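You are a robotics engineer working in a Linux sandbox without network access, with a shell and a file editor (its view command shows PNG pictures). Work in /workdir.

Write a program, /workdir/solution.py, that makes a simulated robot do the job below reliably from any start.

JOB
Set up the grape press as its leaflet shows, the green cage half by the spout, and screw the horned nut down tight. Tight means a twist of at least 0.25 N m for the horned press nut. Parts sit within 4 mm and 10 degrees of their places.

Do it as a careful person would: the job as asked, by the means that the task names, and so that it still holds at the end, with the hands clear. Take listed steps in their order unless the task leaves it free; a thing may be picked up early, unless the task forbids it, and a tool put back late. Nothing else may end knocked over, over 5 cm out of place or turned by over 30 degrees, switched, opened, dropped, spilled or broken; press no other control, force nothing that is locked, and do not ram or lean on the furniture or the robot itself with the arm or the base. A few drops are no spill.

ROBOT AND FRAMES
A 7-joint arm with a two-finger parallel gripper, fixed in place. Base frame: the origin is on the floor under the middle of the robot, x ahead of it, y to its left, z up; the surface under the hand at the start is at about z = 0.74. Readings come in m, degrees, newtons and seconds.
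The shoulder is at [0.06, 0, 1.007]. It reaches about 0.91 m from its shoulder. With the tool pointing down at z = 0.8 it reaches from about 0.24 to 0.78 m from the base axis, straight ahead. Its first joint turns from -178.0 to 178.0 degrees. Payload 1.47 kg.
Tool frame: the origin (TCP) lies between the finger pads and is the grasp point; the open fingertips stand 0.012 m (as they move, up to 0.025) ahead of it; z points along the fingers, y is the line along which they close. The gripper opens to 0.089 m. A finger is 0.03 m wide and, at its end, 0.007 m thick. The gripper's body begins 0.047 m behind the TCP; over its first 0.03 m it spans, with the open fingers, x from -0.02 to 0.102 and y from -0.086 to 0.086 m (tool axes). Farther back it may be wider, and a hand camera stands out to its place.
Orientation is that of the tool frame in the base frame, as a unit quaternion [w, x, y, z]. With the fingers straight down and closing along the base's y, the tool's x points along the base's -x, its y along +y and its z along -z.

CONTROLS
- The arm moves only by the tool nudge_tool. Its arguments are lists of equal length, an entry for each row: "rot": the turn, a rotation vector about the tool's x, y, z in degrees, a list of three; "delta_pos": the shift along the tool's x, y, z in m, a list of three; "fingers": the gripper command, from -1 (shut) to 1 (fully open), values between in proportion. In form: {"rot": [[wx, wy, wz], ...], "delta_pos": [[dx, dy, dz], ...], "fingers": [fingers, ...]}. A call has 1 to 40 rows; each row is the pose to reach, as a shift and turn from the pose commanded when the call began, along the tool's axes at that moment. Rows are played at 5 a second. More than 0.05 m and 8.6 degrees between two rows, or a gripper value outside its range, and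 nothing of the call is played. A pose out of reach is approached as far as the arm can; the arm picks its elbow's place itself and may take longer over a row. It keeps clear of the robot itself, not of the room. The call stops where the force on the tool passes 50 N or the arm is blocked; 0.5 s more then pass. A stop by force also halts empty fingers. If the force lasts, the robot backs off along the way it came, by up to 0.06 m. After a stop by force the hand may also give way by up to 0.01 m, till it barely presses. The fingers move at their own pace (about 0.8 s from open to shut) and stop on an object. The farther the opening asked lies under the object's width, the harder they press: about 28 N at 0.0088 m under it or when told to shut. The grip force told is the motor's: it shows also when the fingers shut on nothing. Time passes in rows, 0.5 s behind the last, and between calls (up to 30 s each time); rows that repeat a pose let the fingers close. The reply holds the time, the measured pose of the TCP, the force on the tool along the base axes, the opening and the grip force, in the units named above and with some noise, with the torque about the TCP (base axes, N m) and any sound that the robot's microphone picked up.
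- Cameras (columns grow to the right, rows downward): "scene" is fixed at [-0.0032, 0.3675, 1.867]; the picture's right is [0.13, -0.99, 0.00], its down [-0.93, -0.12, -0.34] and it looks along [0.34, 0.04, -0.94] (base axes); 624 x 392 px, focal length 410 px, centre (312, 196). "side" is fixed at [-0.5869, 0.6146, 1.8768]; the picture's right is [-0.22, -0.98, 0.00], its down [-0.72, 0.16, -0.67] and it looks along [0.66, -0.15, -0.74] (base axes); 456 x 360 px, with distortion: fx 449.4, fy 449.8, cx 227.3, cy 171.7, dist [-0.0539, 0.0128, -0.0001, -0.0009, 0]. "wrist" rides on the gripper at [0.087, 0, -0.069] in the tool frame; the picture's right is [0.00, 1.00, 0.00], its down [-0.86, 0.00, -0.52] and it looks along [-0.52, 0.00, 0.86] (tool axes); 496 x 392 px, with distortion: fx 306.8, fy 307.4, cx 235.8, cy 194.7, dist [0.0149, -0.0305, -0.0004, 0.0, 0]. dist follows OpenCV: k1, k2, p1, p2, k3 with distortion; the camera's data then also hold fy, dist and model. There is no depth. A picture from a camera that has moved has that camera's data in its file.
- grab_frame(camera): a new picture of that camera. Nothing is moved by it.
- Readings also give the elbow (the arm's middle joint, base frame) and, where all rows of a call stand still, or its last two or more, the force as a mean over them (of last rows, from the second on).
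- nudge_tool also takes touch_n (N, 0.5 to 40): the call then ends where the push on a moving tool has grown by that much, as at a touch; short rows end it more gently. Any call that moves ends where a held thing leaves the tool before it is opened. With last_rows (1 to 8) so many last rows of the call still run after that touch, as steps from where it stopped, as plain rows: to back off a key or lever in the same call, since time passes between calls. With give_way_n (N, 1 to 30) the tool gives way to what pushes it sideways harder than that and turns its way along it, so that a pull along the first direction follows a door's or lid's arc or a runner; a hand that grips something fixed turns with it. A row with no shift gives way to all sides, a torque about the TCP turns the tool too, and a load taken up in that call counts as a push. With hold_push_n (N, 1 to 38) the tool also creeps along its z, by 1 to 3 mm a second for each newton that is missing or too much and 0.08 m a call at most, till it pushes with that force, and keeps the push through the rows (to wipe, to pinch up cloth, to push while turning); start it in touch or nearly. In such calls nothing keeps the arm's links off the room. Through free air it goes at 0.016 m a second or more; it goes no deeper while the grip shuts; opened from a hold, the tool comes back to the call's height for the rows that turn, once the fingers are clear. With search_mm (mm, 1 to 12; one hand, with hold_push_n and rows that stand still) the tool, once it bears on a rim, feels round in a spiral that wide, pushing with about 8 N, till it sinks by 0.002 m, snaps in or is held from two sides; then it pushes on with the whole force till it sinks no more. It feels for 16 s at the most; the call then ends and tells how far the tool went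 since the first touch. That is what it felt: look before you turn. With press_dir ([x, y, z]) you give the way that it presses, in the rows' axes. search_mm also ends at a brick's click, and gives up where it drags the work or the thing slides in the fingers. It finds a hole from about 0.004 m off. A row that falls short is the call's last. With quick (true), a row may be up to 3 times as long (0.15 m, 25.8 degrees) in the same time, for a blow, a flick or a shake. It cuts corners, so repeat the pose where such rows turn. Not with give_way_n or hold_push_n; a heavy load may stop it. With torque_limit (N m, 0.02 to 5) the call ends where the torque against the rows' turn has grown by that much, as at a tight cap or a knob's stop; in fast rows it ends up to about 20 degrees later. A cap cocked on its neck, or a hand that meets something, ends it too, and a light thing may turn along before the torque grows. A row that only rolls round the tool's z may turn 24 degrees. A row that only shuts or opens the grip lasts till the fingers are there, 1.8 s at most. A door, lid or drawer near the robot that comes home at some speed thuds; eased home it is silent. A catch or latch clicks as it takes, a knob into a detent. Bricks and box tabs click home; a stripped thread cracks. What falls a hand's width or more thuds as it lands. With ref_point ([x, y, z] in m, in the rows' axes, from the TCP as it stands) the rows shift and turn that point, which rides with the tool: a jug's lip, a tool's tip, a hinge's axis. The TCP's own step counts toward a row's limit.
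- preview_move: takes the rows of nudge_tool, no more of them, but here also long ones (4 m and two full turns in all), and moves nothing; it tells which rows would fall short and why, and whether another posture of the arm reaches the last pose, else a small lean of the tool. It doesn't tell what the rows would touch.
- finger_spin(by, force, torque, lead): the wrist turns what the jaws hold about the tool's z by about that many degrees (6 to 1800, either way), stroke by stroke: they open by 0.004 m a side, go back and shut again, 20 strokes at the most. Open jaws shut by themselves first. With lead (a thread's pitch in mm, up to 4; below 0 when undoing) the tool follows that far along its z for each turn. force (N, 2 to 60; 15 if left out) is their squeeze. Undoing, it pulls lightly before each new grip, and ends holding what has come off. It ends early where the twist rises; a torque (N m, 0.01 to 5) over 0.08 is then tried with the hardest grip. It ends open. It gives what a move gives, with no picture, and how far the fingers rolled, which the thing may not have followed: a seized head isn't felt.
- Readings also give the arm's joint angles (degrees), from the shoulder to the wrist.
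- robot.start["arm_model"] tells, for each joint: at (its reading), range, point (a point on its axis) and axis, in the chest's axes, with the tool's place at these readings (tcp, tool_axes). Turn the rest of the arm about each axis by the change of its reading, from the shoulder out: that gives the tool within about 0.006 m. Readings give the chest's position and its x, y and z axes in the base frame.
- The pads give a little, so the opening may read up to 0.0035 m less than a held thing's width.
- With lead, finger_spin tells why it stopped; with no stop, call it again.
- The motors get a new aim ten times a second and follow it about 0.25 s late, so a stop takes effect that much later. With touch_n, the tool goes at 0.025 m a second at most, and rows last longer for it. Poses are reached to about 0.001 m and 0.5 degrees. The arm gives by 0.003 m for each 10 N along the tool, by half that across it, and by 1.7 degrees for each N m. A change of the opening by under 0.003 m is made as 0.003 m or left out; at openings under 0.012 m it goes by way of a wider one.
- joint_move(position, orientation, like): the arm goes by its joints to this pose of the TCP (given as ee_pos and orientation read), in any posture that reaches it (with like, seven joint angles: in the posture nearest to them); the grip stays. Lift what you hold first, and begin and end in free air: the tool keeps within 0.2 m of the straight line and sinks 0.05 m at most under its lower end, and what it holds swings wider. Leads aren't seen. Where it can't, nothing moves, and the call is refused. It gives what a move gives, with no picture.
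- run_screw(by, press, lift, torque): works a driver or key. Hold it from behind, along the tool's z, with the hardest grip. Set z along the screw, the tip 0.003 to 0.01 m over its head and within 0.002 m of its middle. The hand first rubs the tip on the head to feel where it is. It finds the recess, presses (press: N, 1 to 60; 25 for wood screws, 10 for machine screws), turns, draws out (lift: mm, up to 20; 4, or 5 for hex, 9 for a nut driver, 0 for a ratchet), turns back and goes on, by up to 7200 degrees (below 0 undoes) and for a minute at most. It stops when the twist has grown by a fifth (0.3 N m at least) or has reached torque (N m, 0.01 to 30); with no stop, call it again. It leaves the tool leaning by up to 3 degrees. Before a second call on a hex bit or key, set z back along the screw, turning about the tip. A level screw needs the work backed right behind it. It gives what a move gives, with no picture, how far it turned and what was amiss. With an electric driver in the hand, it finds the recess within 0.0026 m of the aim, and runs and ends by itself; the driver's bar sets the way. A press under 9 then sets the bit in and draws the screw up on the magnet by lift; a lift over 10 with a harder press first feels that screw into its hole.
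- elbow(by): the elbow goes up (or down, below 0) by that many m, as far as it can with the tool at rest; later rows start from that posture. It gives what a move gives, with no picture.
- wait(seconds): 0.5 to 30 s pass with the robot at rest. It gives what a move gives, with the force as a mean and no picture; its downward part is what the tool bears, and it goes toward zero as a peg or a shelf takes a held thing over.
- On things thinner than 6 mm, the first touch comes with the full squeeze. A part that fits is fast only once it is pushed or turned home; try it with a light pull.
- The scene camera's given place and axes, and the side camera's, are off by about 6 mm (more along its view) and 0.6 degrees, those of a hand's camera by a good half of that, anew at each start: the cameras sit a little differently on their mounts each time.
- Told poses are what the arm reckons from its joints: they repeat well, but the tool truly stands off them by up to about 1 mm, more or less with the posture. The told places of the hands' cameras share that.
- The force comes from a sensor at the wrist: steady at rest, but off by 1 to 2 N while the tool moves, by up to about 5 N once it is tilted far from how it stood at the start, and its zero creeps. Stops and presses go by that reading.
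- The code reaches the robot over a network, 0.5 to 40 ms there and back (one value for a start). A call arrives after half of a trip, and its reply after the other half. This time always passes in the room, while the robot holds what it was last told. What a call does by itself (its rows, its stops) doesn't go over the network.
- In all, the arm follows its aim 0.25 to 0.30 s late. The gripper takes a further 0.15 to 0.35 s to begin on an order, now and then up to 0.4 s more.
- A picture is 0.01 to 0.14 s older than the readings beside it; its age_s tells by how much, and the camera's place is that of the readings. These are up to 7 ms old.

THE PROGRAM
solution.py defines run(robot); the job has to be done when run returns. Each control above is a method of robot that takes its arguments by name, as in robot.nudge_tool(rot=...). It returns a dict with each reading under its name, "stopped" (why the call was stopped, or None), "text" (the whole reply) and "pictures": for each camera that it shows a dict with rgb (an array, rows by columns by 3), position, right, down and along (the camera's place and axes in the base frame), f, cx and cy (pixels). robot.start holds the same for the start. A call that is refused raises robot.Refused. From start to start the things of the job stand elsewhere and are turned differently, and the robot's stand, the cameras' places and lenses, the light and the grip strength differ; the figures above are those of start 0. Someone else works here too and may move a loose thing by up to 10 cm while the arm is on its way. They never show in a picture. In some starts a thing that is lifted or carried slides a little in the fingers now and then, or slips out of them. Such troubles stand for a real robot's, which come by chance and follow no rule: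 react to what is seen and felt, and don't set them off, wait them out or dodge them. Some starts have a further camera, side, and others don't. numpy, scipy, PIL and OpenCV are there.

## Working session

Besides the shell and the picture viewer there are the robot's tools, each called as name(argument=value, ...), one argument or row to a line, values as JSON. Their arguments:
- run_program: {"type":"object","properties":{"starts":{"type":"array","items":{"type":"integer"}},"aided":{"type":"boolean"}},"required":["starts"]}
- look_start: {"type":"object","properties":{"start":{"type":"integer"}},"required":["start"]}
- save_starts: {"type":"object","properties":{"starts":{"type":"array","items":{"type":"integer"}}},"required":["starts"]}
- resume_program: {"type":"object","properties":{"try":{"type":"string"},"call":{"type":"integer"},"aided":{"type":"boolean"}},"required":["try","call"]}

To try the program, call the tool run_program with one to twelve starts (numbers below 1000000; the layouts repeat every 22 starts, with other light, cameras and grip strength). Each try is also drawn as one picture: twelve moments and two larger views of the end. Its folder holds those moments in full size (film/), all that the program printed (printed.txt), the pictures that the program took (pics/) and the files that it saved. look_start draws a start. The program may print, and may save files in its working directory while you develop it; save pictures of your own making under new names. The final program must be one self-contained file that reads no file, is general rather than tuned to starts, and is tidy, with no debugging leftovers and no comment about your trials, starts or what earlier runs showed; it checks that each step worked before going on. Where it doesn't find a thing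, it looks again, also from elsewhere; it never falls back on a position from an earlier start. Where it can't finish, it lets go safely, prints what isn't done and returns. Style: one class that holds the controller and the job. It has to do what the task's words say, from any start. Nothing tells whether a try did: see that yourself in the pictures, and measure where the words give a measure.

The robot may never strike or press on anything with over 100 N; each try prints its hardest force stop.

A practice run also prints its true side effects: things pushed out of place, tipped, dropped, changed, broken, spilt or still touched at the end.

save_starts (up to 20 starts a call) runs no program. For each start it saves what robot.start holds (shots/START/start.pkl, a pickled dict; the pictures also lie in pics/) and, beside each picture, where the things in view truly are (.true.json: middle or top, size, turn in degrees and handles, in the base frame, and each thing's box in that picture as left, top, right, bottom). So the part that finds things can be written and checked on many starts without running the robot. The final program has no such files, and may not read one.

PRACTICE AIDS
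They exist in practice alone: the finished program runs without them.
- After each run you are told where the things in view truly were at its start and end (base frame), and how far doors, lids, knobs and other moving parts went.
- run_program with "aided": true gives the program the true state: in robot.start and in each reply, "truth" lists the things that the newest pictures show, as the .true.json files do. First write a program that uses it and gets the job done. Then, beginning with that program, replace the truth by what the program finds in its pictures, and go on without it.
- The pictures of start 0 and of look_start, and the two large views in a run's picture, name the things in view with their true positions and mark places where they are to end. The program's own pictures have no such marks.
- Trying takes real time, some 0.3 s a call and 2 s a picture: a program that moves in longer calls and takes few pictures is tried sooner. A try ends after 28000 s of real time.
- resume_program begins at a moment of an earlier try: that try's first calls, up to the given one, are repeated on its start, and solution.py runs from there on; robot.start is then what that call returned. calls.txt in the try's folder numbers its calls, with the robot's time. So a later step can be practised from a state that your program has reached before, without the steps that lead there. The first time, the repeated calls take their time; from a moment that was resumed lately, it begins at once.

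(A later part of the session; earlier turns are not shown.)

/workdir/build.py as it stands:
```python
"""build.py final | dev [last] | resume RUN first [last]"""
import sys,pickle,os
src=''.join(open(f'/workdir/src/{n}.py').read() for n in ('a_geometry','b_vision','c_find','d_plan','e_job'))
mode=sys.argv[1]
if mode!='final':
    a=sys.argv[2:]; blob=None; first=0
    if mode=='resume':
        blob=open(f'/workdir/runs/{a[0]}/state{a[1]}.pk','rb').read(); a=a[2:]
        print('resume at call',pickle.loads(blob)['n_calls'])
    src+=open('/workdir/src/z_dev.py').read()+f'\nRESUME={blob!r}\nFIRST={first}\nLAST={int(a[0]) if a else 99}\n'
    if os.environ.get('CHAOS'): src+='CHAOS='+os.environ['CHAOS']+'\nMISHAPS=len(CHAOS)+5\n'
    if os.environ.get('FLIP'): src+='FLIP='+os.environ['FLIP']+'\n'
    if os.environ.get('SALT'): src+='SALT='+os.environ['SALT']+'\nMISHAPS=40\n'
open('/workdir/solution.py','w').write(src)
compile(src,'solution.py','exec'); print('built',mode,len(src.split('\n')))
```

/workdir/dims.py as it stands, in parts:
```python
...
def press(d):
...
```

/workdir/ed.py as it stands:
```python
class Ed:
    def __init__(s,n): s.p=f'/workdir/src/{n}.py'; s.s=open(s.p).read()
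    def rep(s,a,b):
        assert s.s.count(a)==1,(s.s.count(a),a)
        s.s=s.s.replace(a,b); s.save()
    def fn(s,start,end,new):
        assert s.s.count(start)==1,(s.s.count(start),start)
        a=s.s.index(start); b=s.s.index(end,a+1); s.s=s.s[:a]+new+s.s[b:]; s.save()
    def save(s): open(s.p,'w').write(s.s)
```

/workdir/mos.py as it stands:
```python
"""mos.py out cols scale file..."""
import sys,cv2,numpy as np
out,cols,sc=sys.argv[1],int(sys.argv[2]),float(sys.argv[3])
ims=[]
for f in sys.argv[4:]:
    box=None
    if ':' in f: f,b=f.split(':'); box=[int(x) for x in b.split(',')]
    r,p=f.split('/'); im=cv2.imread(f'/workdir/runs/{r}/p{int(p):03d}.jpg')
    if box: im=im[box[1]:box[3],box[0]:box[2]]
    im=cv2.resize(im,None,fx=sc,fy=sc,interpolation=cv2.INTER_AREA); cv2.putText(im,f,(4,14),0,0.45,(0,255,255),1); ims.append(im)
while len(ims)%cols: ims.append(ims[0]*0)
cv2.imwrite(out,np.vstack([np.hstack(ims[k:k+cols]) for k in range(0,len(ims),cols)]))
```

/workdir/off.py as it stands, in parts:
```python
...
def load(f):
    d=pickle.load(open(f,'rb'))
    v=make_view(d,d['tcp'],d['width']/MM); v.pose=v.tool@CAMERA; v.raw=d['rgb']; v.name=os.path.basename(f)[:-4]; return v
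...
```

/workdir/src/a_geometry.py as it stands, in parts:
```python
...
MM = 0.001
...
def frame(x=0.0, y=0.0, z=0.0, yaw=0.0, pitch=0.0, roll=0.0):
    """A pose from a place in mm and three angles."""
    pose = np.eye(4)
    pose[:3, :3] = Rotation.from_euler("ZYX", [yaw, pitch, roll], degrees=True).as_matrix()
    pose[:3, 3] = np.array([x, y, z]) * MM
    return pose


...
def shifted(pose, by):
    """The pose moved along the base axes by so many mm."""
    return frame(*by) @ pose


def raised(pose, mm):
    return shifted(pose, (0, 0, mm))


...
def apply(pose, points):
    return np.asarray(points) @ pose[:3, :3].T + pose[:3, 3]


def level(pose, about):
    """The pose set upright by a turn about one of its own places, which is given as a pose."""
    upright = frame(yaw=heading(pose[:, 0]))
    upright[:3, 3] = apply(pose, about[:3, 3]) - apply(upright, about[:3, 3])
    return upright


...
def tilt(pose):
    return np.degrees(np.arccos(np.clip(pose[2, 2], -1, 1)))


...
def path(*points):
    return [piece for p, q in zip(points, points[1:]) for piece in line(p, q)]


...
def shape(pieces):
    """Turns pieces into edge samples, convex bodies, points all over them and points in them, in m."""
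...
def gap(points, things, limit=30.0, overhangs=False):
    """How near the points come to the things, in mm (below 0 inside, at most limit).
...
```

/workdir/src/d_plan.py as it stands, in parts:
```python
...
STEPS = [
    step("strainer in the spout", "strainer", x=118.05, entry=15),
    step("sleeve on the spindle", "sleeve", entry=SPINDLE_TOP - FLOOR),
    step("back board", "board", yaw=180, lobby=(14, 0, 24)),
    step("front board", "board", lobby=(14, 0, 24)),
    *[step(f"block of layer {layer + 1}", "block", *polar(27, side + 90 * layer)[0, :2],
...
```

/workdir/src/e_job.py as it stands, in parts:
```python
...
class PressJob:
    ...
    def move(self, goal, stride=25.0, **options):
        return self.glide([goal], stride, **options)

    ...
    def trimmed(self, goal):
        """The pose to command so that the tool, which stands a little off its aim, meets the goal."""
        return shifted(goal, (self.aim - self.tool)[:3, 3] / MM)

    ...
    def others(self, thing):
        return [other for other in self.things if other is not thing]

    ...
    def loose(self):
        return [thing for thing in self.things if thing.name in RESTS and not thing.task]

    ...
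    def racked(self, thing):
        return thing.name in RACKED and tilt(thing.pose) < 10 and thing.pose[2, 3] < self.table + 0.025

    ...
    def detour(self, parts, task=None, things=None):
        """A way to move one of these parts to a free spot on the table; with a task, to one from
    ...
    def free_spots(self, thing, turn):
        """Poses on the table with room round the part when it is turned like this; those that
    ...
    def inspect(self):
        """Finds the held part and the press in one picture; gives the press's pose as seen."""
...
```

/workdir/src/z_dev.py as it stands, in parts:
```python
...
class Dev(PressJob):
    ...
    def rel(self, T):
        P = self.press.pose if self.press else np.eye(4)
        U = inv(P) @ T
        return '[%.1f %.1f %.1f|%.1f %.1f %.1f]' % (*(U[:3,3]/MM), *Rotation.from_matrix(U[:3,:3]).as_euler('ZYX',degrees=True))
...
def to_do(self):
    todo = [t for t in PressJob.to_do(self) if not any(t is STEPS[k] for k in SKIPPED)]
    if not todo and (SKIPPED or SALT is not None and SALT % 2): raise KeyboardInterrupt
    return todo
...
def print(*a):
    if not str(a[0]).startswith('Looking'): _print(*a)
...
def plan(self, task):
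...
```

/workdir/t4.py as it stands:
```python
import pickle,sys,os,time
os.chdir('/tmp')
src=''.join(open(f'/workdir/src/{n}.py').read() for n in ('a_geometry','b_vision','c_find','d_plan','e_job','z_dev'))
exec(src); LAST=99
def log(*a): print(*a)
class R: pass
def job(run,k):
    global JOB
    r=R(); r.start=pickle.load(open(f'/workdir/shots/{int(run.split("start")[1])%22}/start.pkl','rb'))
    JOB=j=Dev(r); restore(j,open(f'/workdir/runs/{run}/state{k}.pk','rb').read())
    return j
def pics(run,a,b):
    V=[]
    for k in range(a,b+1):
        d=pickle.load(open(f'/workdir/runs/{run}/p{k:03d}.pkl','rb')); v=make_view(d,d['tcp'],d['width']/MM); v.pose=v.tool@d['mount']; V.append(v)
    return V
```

```bash
cd /workdir && awk '/=== step 2 after/{f=1} /=== step 4 after/{f=0} f' runs/041_start23/log.txt | cut -c1-200 | head -60;  awk '/=== step 11 after call 582/{f=1} /=== step 12 after/{f=0} f' runs/041_start23/log.txt | grep -v "refit block\|refit board\|hunt\|refit str\|refit sle" | cut -c1-200 | tail -22; grep "^    board" runs/041_start23/log.txt
```

```text
=== step 2 after call 106
> fit_in back board
> plan back board
  plan board [-50.2 192.4 0.0|-145.2 0.0 0.0] lean 16 app None pads [42.   0.  29.5] [ 0. 16.] tcp 43.7 open 31.6 cost 3.9 seat [0.0 0.0 36.2|180.0 0.0 0.0]
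> grasp 
  pic 25
  refit board 0.74 n220 [-0.6  -0.25 -0.28  0.    0.    0.08] -> [-49.6 192.1 -0.3|-145.1 0.0 0.0]
  117 nudge4 t242.4 [-87.4 165.5 44.0|-145.1 16.1 180.0] F[0.1, 0.1, 0.5] w18.0 
  pic 26
  grasp board 0.65 n172 [ 0.09  0.04  0.1   0.01 -0.01  0.29]
> lift
> put back board 
  way 18 -49,191,21 -44,168,72 -39,144,72 -32,109,72 -28,85,72 -22,50,72 -19,30,117 -14,0,117
  pic 27
  fits [ 0.67 ] press 0.75 n381 [-0.03  0.08  0.11  0.    0.    0.  ] inhand [ 0.1 -0.1  0.1 -0.1  0.4 -0.3] -> held [-14.3 0.3 116.6|-179.8 -0.3 -0.1]
  pic 28
  fits [ 0.68 ] press 0.78 n449 [0.04 0.21 0.25 0.   0.   0.  ] inhand [ 0.1 -0.1  0.2 -0.1  0.2 -0.2] -> held [-13.7 0.3 59.8|-179.8 -0.1 -0.1]
  131 nudge11 t264.2 [-46.6 0.2 79.8|179.8 16.2 180.0] F[-0.2, 0.5, 0.7] w18.0 touch_n=3 STOP stopped in row 11: the force on the tool changed by as much 
  pic 29
  fits [ 0.64 ] press 0.73 n406 [0.22 0.11 0.14 0.   0.   0.  ] inhand [ 0.1 -0.1  0.5 -0.1 -0.1 -0.3] -> held [-0.3 0.3 35.7|-179.8 0.2 -0.1]
> release
  pic 30
  refit board 0.62 n220 [ 0.09  0.39 -0.23  0.    0.    0.12] -> [-0.7 0.0 36.0|-179.8 0.0 0.0]
=== step 3 after call 139
> fit_in front board
> plan front board
  plan board [-54.0 381.4 0.0|-172.2 0.0 0.0] lean 16 app None pads [42.   0.  29.5] [60. 16.] tcp 43.7 open 31.6 cost 3.8 seat [0.0 0.0 36.2|0.0 0.0 0.0]
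> grasp 
  pic 31
  refit board 0.73 n212 [ 0.16 -0.26 -0.42  0.    0.   -0.13] -> [-53.9 381.7 -0.4|-172.4 0.0 0.0]
  150 nudge4 t298.4 [-97.1 372.2 43.0|-112.2 16.0 -179.8] F[-0.7, 0.2, 0.4] w17.6 
  pic 32
  grasp board 0.63 n157 [-0.16 -0.18  0.02 -0.1  -0.09  0.01]
> lift
> put front board 
  way 49 -53,381,21 -62,360,21 -45,308,21 -14,220,51 11,126,67 26,49,92 28,5,84 13,0,117
  pic 33
  fits [ 0.46 ] press 0.65 n356 [ 0.09 -0.19 -0.3   0.    0.    0.  ] inhand [-0.4 -0.2 -0.8 -0.4  0.3  0.3] -> held [14.6 0.6 116.7|-0.0 -0.5 0.3]
  pic 34
  fits [ 0.49 ] press 0.62 n324 [-0.1  -0.02  0.15  0.    0.    0.  ] inhand [-0.2 -0.1 -0.   0.  -0.3 -0.2] -> held [13.4 -0.3 60.2|0.3 0.6 -0.2]
  pic 35
  fits [ 0.6 ] press 0.62 n309 [-0.32 -0.09  0.17  0.    0.    0.  ] inhand [ 0.2 -0.1 -0.4 -0.  -0.5 -0.2] -> held [-0.1 0.7 36.1|0.3 0.3 -0.2]
> release
  168 nudge4 t330.2 [43.9 4.6 78.3|60.1 15.8 -180.0] F[-0.7, 0.2, 3.8] w24.4 
  pic 36
  refit board 0.65 n200 [-2.84 -1.26 -0.11  0.    0.   -0.28] -> [3.0 -0.3 36.1|0.0 0.0 0.0]
> plan green cage half
  plan green [20.0 -327.0 0.0|0.2 0.0 0.0] lean 0 app None pads [76.5  0.  72. ] [-90.   0.] tcp 85.0 open 25 cost 3.1 seat [0.0 0.0 36.2|0.0 0.0 0.0]
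> grasp 
  pic 121
  refit green 0.62 n530 [-0.07  0.13 -0.05  0.    0.   -0.05] -> [19.9 -327.2 -0.1|0.1 0.0 0.0]
  646 nudge4 t1297.4 [96.1 -327.0 84.4|-90.1 -0.3 180.0] F[-0.1, 0.9, -0.1] w12.8 
  pic 122
  grasp green 0.42 n348 [-0.59 -0.97 -0.05 -0.22 -0.21 -0.03]
> lift
> put green cage half 
  way 29 21,-326,21 25,-274,29 37,-214,30 50,-153,97 60,-95,97 60,-46,97 46,-13,96 11,0,72
  pic 123
  fits [ 0.58 ] press 0.71 n254 [-0.32  0.15 -0.12  0.    0.    0.  ] inhand [ 0.1 -0.9 -0.4  0.4 -0.5  0.1] -> held [12.7 0.2 72.4|-0.1 -0.3 0.2]
  655 nudge12 t1313.6 [75.9 -0.6 134.1|-90.0 -0.5 179.7] F[-0.4, 0.7, -2.2] w12.8 touch_n=6 STOP stopped in row 10: the force on the tool changed by as much 
  pic 124
  fits [ 0.55 ] press 0.68 n259 [ 0.11  0.16 -0.14  0.    0.    0.  ] inhand [-0.2 -0.8 -0.2  0.5 -0.5 -0. ] -> held [-0.2 -0.7 64.1|0.2 -0.1 0.0]
  662 nudge12 t1323.6 [75.2 -0.3 120.9|-90.0 -0.5 179.6] F[-0.6, 0.5, -2.5] w12.8 touch_n=3 STOP stopped in row 9: the force on the tool changed by as much a
  pic 125
  fits [ 0.53 ] press 0.68 n217 [ 0.06 -0.11 -0.19  0.    0.    0.  ] inhand [-0.2 -0.8 -0.2  0.6 -0.6 -0. ] -> held [-0.4 -0.2 35.7|0.2 -0.2 0.2]
> release
  pic 126
  refit green 0.58 n490 [-0.45  0.08 -0.04  0.    0.   -0.05] -> [-0.3 -0.7 36.2|0.0 0.0 0.0]
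    board [-54.0 381.4 0.0|-172.2 0.0 0.0] 
    board [-50.2 192.4 0.0|-145.2 0.0 0.0] 
    board [-0.7 0.0 36.0|-179.8 0.0 0.0] back board
    board [3.0 -0.3 36.1|0.0 0.0 0.0] front board
```

```bash
cd /workdir && python3 mos.py /tmp/m.png 2 0.75 041_start23/77 041_start23/78 041_start23/75 041_start23/80
```

```text
(no output)
```

View /tmp/m.png

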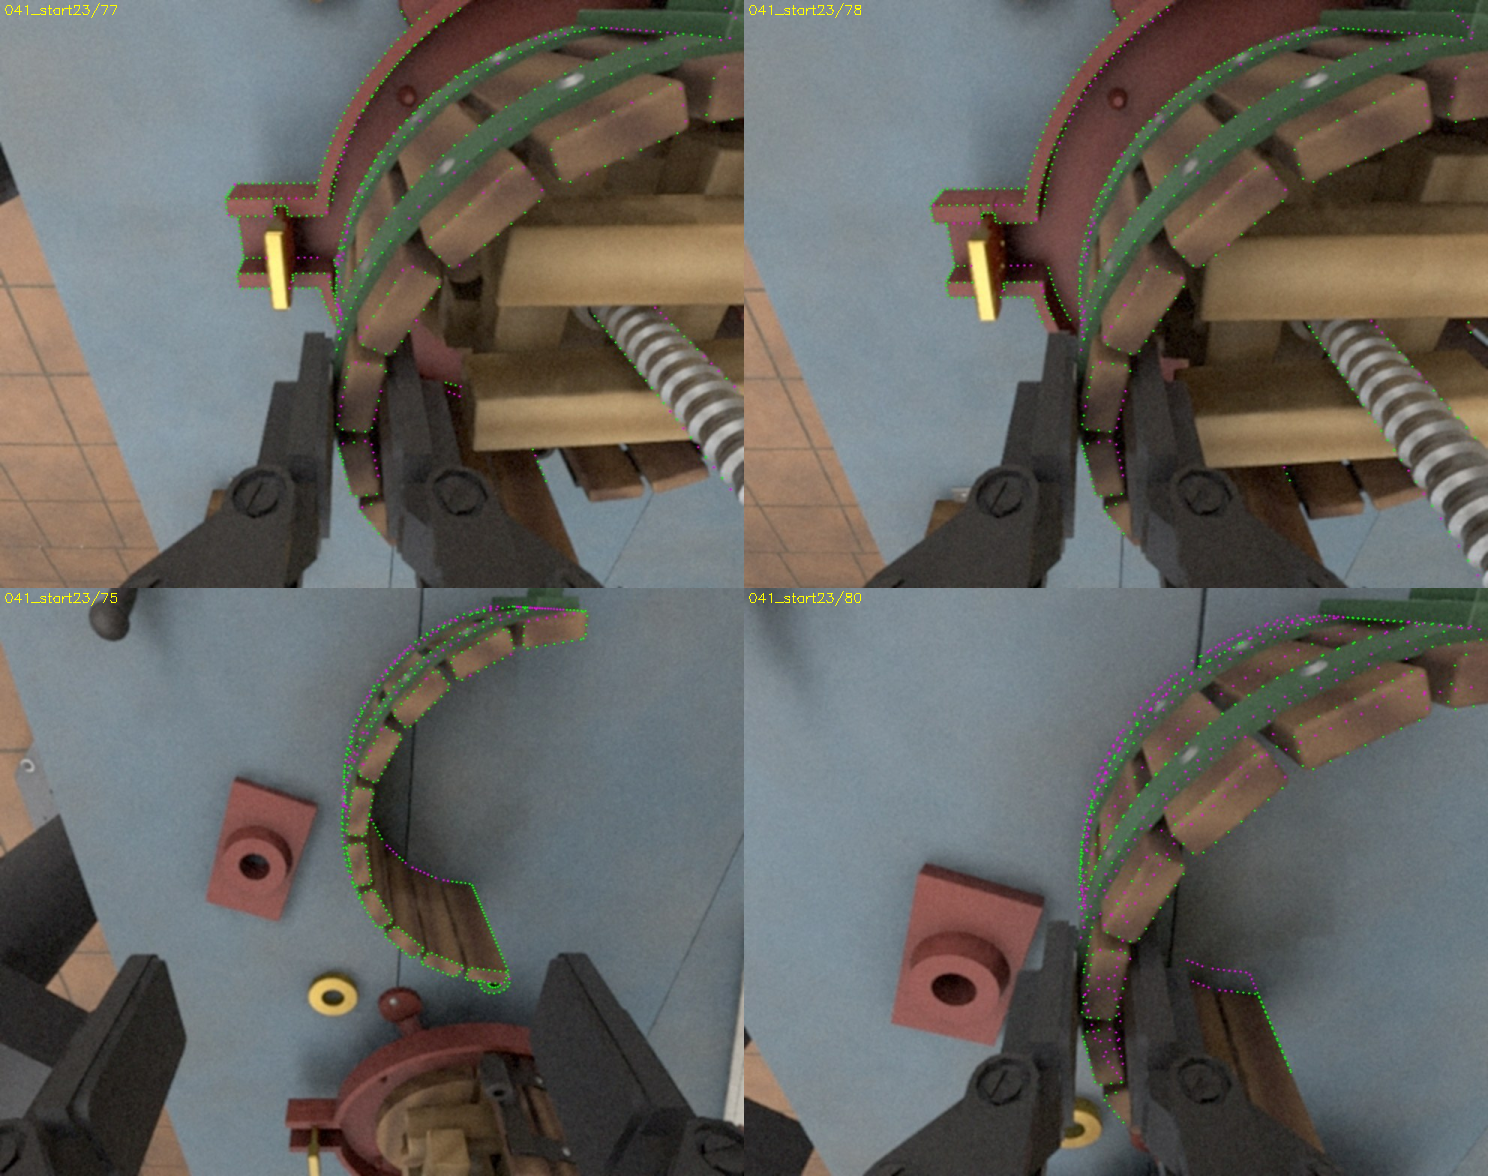

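```bash
cd /workdir && ls shots | tr '\n' ' '; ls shots/10 shots/10/pics; python3 -c "
import json;d=json.load(open('shots/10/pics/000_scene.true.json'));print(json.dumps(d)[:3500])"
```

```text
0 1 10 11 12 13 14 15 16 17 18 19 2 20 21 3 4 5 6 7 8 9 shots/10:
pics
start.pkl

shots/10/pics:
000_scene.json
000_scene.png
000_scene.true.json
000_side.json
000_side.png
000_side.true.json
000_wrist.json
000_wrist.png
000_wrist.true.json
{"time_s": 0.0, "things": [{"name": "black-banded cage half", "centre": [0.22, 0.726, 0.781], "size": [0.208, 0.09, 0.082], "yaw": -48.0, "tilt": 0, "foot_top_z": [0.74, 0.822], "box": [99, 176, 176, 226]}, {"name": "green-banded cage half", "centre": [0.152, 0.614, 0.781], "size": [0.208, 0.09, 0.082], "yaw": -40.0, "tilt": 0, "foot_top_z": [0.74, 0.822], "box": [125, 208, 201, 265]}, {"name": "half-moon board", "centre": [0.538, 0.379, 0.756], "size": [0.136, 0.067, 0.033], "yaw": -60.0, "tilt": 0, "foot_top_z": [0.74, 0.773], "box": [285, 125, 335, 154]}, {"name": "half-moon board", "centre": [0.689, 0.221, 0.756], "size": [0.136, 0.067, 0.033], "yaw": -28.0, "tilt": 0, "foot_top_z": [0.74, 0.773], "box": [363, 90, 405, 130]}, {"name": "press block", "centre": [0.406, 0.291, 0.752], "size": [0.1, 0.024, 0.024], "yaw": 37.0, "tilt": 0, "foot_top_z": [0.74, 0.764], "box": [313, 173, 333, 212]}, {"name": "press block", "centre": [0.47, 0.252, 0.752], "size": [0.1, 0.024, 0.024], "yaw": 48.0, "tilt": 0, "foot_top_z": [0.74, 0.764], "box": [331, 156, 358, 193]}, {"name": "press block", "centre": [0.495, 0.207, 0.752], "size": [0.1, 0.024, 0.024], "yaw": 49.0, "tilt": 0, "foot_top_z": [0.74, 0.764], "box": [350, 153, 377, 190]}, {"name": "press block", "centre": [0.553, 0.188, 0.752], "size": [0.1, 0.024, 0.024], "yaw": 48.0, "tilt": 0, "foot_top_z":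 [0.74, 0.764], "box": [363, 135, 390, 172]}, {"name": "press block", "centre": [0.591, 0.151, 0.752], "size": [0.1, 0.024, 0.024], "yaw": 44.0, "tilt": 0, "foot_top_z": [0.74, 0.764], "box": [381, 126, 407, 164]}, {"name": "press block", "centre": [0.638, 0.06, 0.752], "size": [0.1, 0.024, 0.024], "yaw": 40.0, "tilt": 0, "foot_top_z": [0.74, 0.764], "box": [419, 120, 443, 158]}, {"name": "spindle sleeve", "centre": [0.361, 0.324, 0.77], "size": [0.024, 0.024, 0.06], "yaw": -69.0, "tilt": 0, "foot_top_z": [0.74, 0.8], "box": [301, 197, 310, 210]}, {"name": "red pressure plate", "centre": [0.111, 0.503, 0.75], "size": [0.084, 0.048, 0.02], "yaw": -42.0, "tilt": 0, "foot_top_z": [0.74, 0.76], "box": [192, 258, 229, 290]}, {"name": "brass thrust ring", "centre": [0.174, 0.44, 0.744], "size": [0.036, 0.036, 0.009], "yaw": -74.0, "tilt": 0, "foot_top_z": [0.74, 0.749]}, {"name": "cage pin", "centre": [0.428, 0.144, 0.779], "size": [0.016, 0.016, 0.077], "yaw": -45.0, "tilt": 2, "foot_top_z": [0.74, 0.817], "box": [378, 195, 385, 203]}, {"name": "cage pin", "centre": [0.459, 0.114, 0.779], "size": [0.016, 0.016, 0.077], "yaw": -45.0, "tilt": 2, "foot_top_z": [0.74, 0.817], "box": [392, 187, 400, 195]}, {"name": "brass spout strainer", "centre": [0.495, 0.078, 0.775], "size": [0.034, 0.008, 0.039], "yaw": 45.0, "tilt": 0, "foot_top_z": [0.756, 0.795], "box": [407, 177, 417, 191]}]}
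```

```bash
cd /workdir && cat > /tmp/e7.py <<'E'
import sys; sys.path.insert(0,'/workdir')
from ed import Ed
e=Ed('d_plan')
e.rep('''sleeve=[((0, 0, z), 24, yaw, 0) for z in (10, 30, 50) for yaw in (0, 30, -30)],''','''sleeve=[((0, 0, z), 24, yaw, 0) for z in (10, 30, 52) for yaw in around],''')
e=Ed('e_job')
e.rep('''        for _ in range(2):
            goal = self.inspect() @ local @ inv(thing.in_hand)
''','''        for wide in (0.25, 0.4):    # so much of the way in from the lobby is left for the last
            goal = self.inspect() @ local @ inv(thing.in_hand)
            beside = shifted(goal, self.press.pose[:3, :3] @ task.lobby * [wide, wide, 0])
''')
e.rep('''            if not (self.move(self.trimmed(raised(goal, task.lobby[2])), 3, touch_n=6)
                    or self.move(self.trimmed(raised(goal, task.entry + 4)), 2, touch_n=6)):
''','''            if not (self.move(self.trimmed(raised(beside, task.lobby[2])), 3, touch_n=6)
                    or self.move(self.trimmed(raised(beside, task.entry + 4)), 2, touch_n=6)):
''')
e.rep('''            if height < 15:
                self.move(raised(target, -3), 0.6, touch_n=3)''','''            if height < 15:
                self.move(raised(target, -5), 0.6, touch_n=3)''')
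e.rep('''                self.move(raised(goal, -3), 0.6, touch_n=3)''','''                self.move(raised(goal, -5), 0.6, touch_n=3)''')
e.rep('''            plan = distance < 50 and self.detour([other])
''','''            plan = distance < 50 and self.detour([other], shunned=[part])
''')
e.rep('''    def detour(self, parts, task=None, things=None):''','''    def detour(self, parts, task=None, things=None, shunned=()):''')
e.rep('''islice(self.free_spots(pick.thing, turn), 72)''','''islice(self.free_spots(pick.thing, turn, shunned), 72)''')
e.rep('''    def free_spots(self, thing, turn):
        """Poses on the table with room round the part when it is turned like this; those that
        are near and in easy reach come first."""''','''    def free_spots(self, thing, turn, shunned):
        """Poses on the table with room round the part when it is turned like this, and well
        away from the shunned things; those that are near and in easy reach come first."""''')
e.rep('''                if inside and gap(points, others) > 15:''','''                if inside and gap(points, others) > 15 and gap(points, shunned, 61) > 60:''')
E
python3 /tmp/e7.py
cat > t22.py <<'E'
"""t22.py seed0 n: plan chains on jittered layouts"""
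exec(open('/workdir/t4.py').read())
import glob
def log(*a): pass
def chain(j):
    out=[]; n=0
    while PressJob.to_do(j):
        task=PressJob.to_do(j)[0]; k=next(k for k,s in enumerate(STEPS) if s is task); n+=1
        try: plan=PressJob.plan(j,task)
        except RuntimeError as e:
            out.append(f'FAIL{k} '+' '.join(j.rel(t.pose) for t in j.loose() if t.name==task.name)); return out
        th=plan.pick.thing
        if plan.task is task: th.task=task; n=0
        else: out.append(f'{k}:{th.name}')
        th.pose=plan.seat
        if 0<tilt(th.pose)<80 and plan.task is not task: th.pose=level(th.pose,np.eye(4)); th.pose[2,3]=j.table
        if n>5: out.append(f'LOOP{k} '+' '.join(j.rel(t.pose) for t in j.loose() if t.name==task.name)); return out
    return out
runs=[os.path.basename(d) for d in sorted(glob.glob('/workdir/runs/041_*')+glob.glob('/workdir/runs/035_*'))]
def layout(seed):
    rng=np.random.default_rng(seed); run=runs[seed%len(runs)]; j=job(run,'0')
    for t in j.loose():
        if j.racked(t) or seed<len(runs): continue
        for _ in range(30):
            m=apply(t.pose,t.shape.middle)/MM
            p=shifted(frame(*m)@frame(yaw=rng.normal()*15)@frame(*-m)@t.pose,np.r_[rng.normal(size=2)*35,0])
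            pts=apply(p,t.shape.points); loc=apply(inv(j.press.pose),pts)/MM
            if gap(pts,j.others(t))>4 and loc[:,0].max()<255 and loc[:,0].min()>-195 and norm((p[:3,3]-j.arm.points[0])[:2])<0.78: t.pose=p; break
    return run,j
if __name__=='__main__' and len(sys.argv)>2:
  for seed in range(int(sys.argv[1]),int(sys.argv[1])+int(sys.argv[2])):
    run,j=layout(seed); t0=time.time(); out=chain(j); print(seed,run,f'{time.time()-t0:.0f}s',*out,flush=True)
E
(timeout 3000 python3 t22.py 0 20 > /tmp/l0.txt 2>&1 &); (timeout 3000 python3 t22.py 100 30 > /tmp/l1.txt 2>&1 &); sleep 560; cat /tmp/l0.txt /tmp/l1.txt
```

```text
Traceback (most recent call last):
  File "/workdir/t22.py", line 32, in <module>
    run,j=layout(seed); t0=time.time(); out=chain(j); print(seed,run,f'{time.time()-t0:.0f}s',*out,flush=True)
                                                      ~~~~~^^^^^^^^^^^^^^^^^^^^^^^^^^^^^^^^^^^^^^^^^^^^^^^^^^^
TypeError: print() got an unexpected keyword argument 'flush'
Traceback (most recent call last):
  File "/workdir/t22.py", line 32, in <module>
    run,j=layout(seed); t0=time.time(); out=chain(j); print(seed,run,f'{time.time()-t0:.0f}s',*out,flush=True)
                                                      ~~~~~^^^^^^^^^^^^^^^^^^^^^^^^^^^^^^^^^^^^^^^^^^^^^^^^^^^
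TypeError: print() got an unexpected keyword argument 'flush'
```

```bash
cd /workdir && sed -i "s/print(seed,run/_print(seed,run/" t22.py; export OMP_NUM_THREADS=1 OPENBLAS_NUM_THREADS=1; (timeout 3000 python3 t22.py 0 20 > /tmp/l0.txt 2>&1 &); (timeout 3000 python3 t22.py 100 30 > /tmp/l1.txt 2>&1 &); sleep 150; cat /tmp/l0.txt /tmp/l1.txt
```

```text
0 035_start21 69s
1 035_start24 65s
100 035_start21 65s
101 035_start24 68s 14:plate
```

```bash
sleep 570; cat /tmp/l0.txt /tmp/l1.txt
```

```text
0 035_start21 69s
1 035_start24 65s
2 035_start29 79s 15:ring
3 035_start33 64s
4 035_start34 84s 3:board 14:plate
5 035_start35 56s
6 035_start36 59s
7 035_start37 102s 3:board
8 041_start22 70s
9 041_start23 67s
100 035_start21 65s
101 035_start24 68s 14:plate
102 035_start29 59s
103 035_start33 61s
104 035_start34 62s
105 035_start35 58s
106 035_start36 57s
107 035_start37 72s 3:board FAIL9 [-87.8 533.6 0.0|-131.4 0.0 0.0]
108 041_start22 66s
109 041_start23 69s
110 041_start25 66s
```

```bash
sleep 570
```

```text
(no output)
```

```bash
sleep 400; tail -n +11 /tmp/l0.txt; tail -n +10 /tmp/l1.txt
```

```text
10 041_start25 67s
11 041_start26 71s
12 041_start27 126s 10:black 15:ring
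13 041_start28 65s
14 041_start30 115s 3:board 15:ring
15 041_start31 66s
16 041_start32 121s 1:sleeve
17 041_start38 65s
18 041_start39 87s 3:board
19 041_start40 66s
109 041_start23 69s
110 041_start25 66s
111 041_start26 101s 3:board
112 041_start27 68s
113 041_start28 80s 15:ring
114 041_start30 83s 15:ring
115 041_start31 60s
116 041_start32 67s
117 041_start38 65s
118 041_start39 69s
119 041_start40 64s
120 035_start21 64s
121 035_start24 67s
122 035_start29 63s
123 035_start33 62s
```

```bash
cd /workdir && pkill -f t22.py; python3 build.py dev
```

```text
built dev 2076
```

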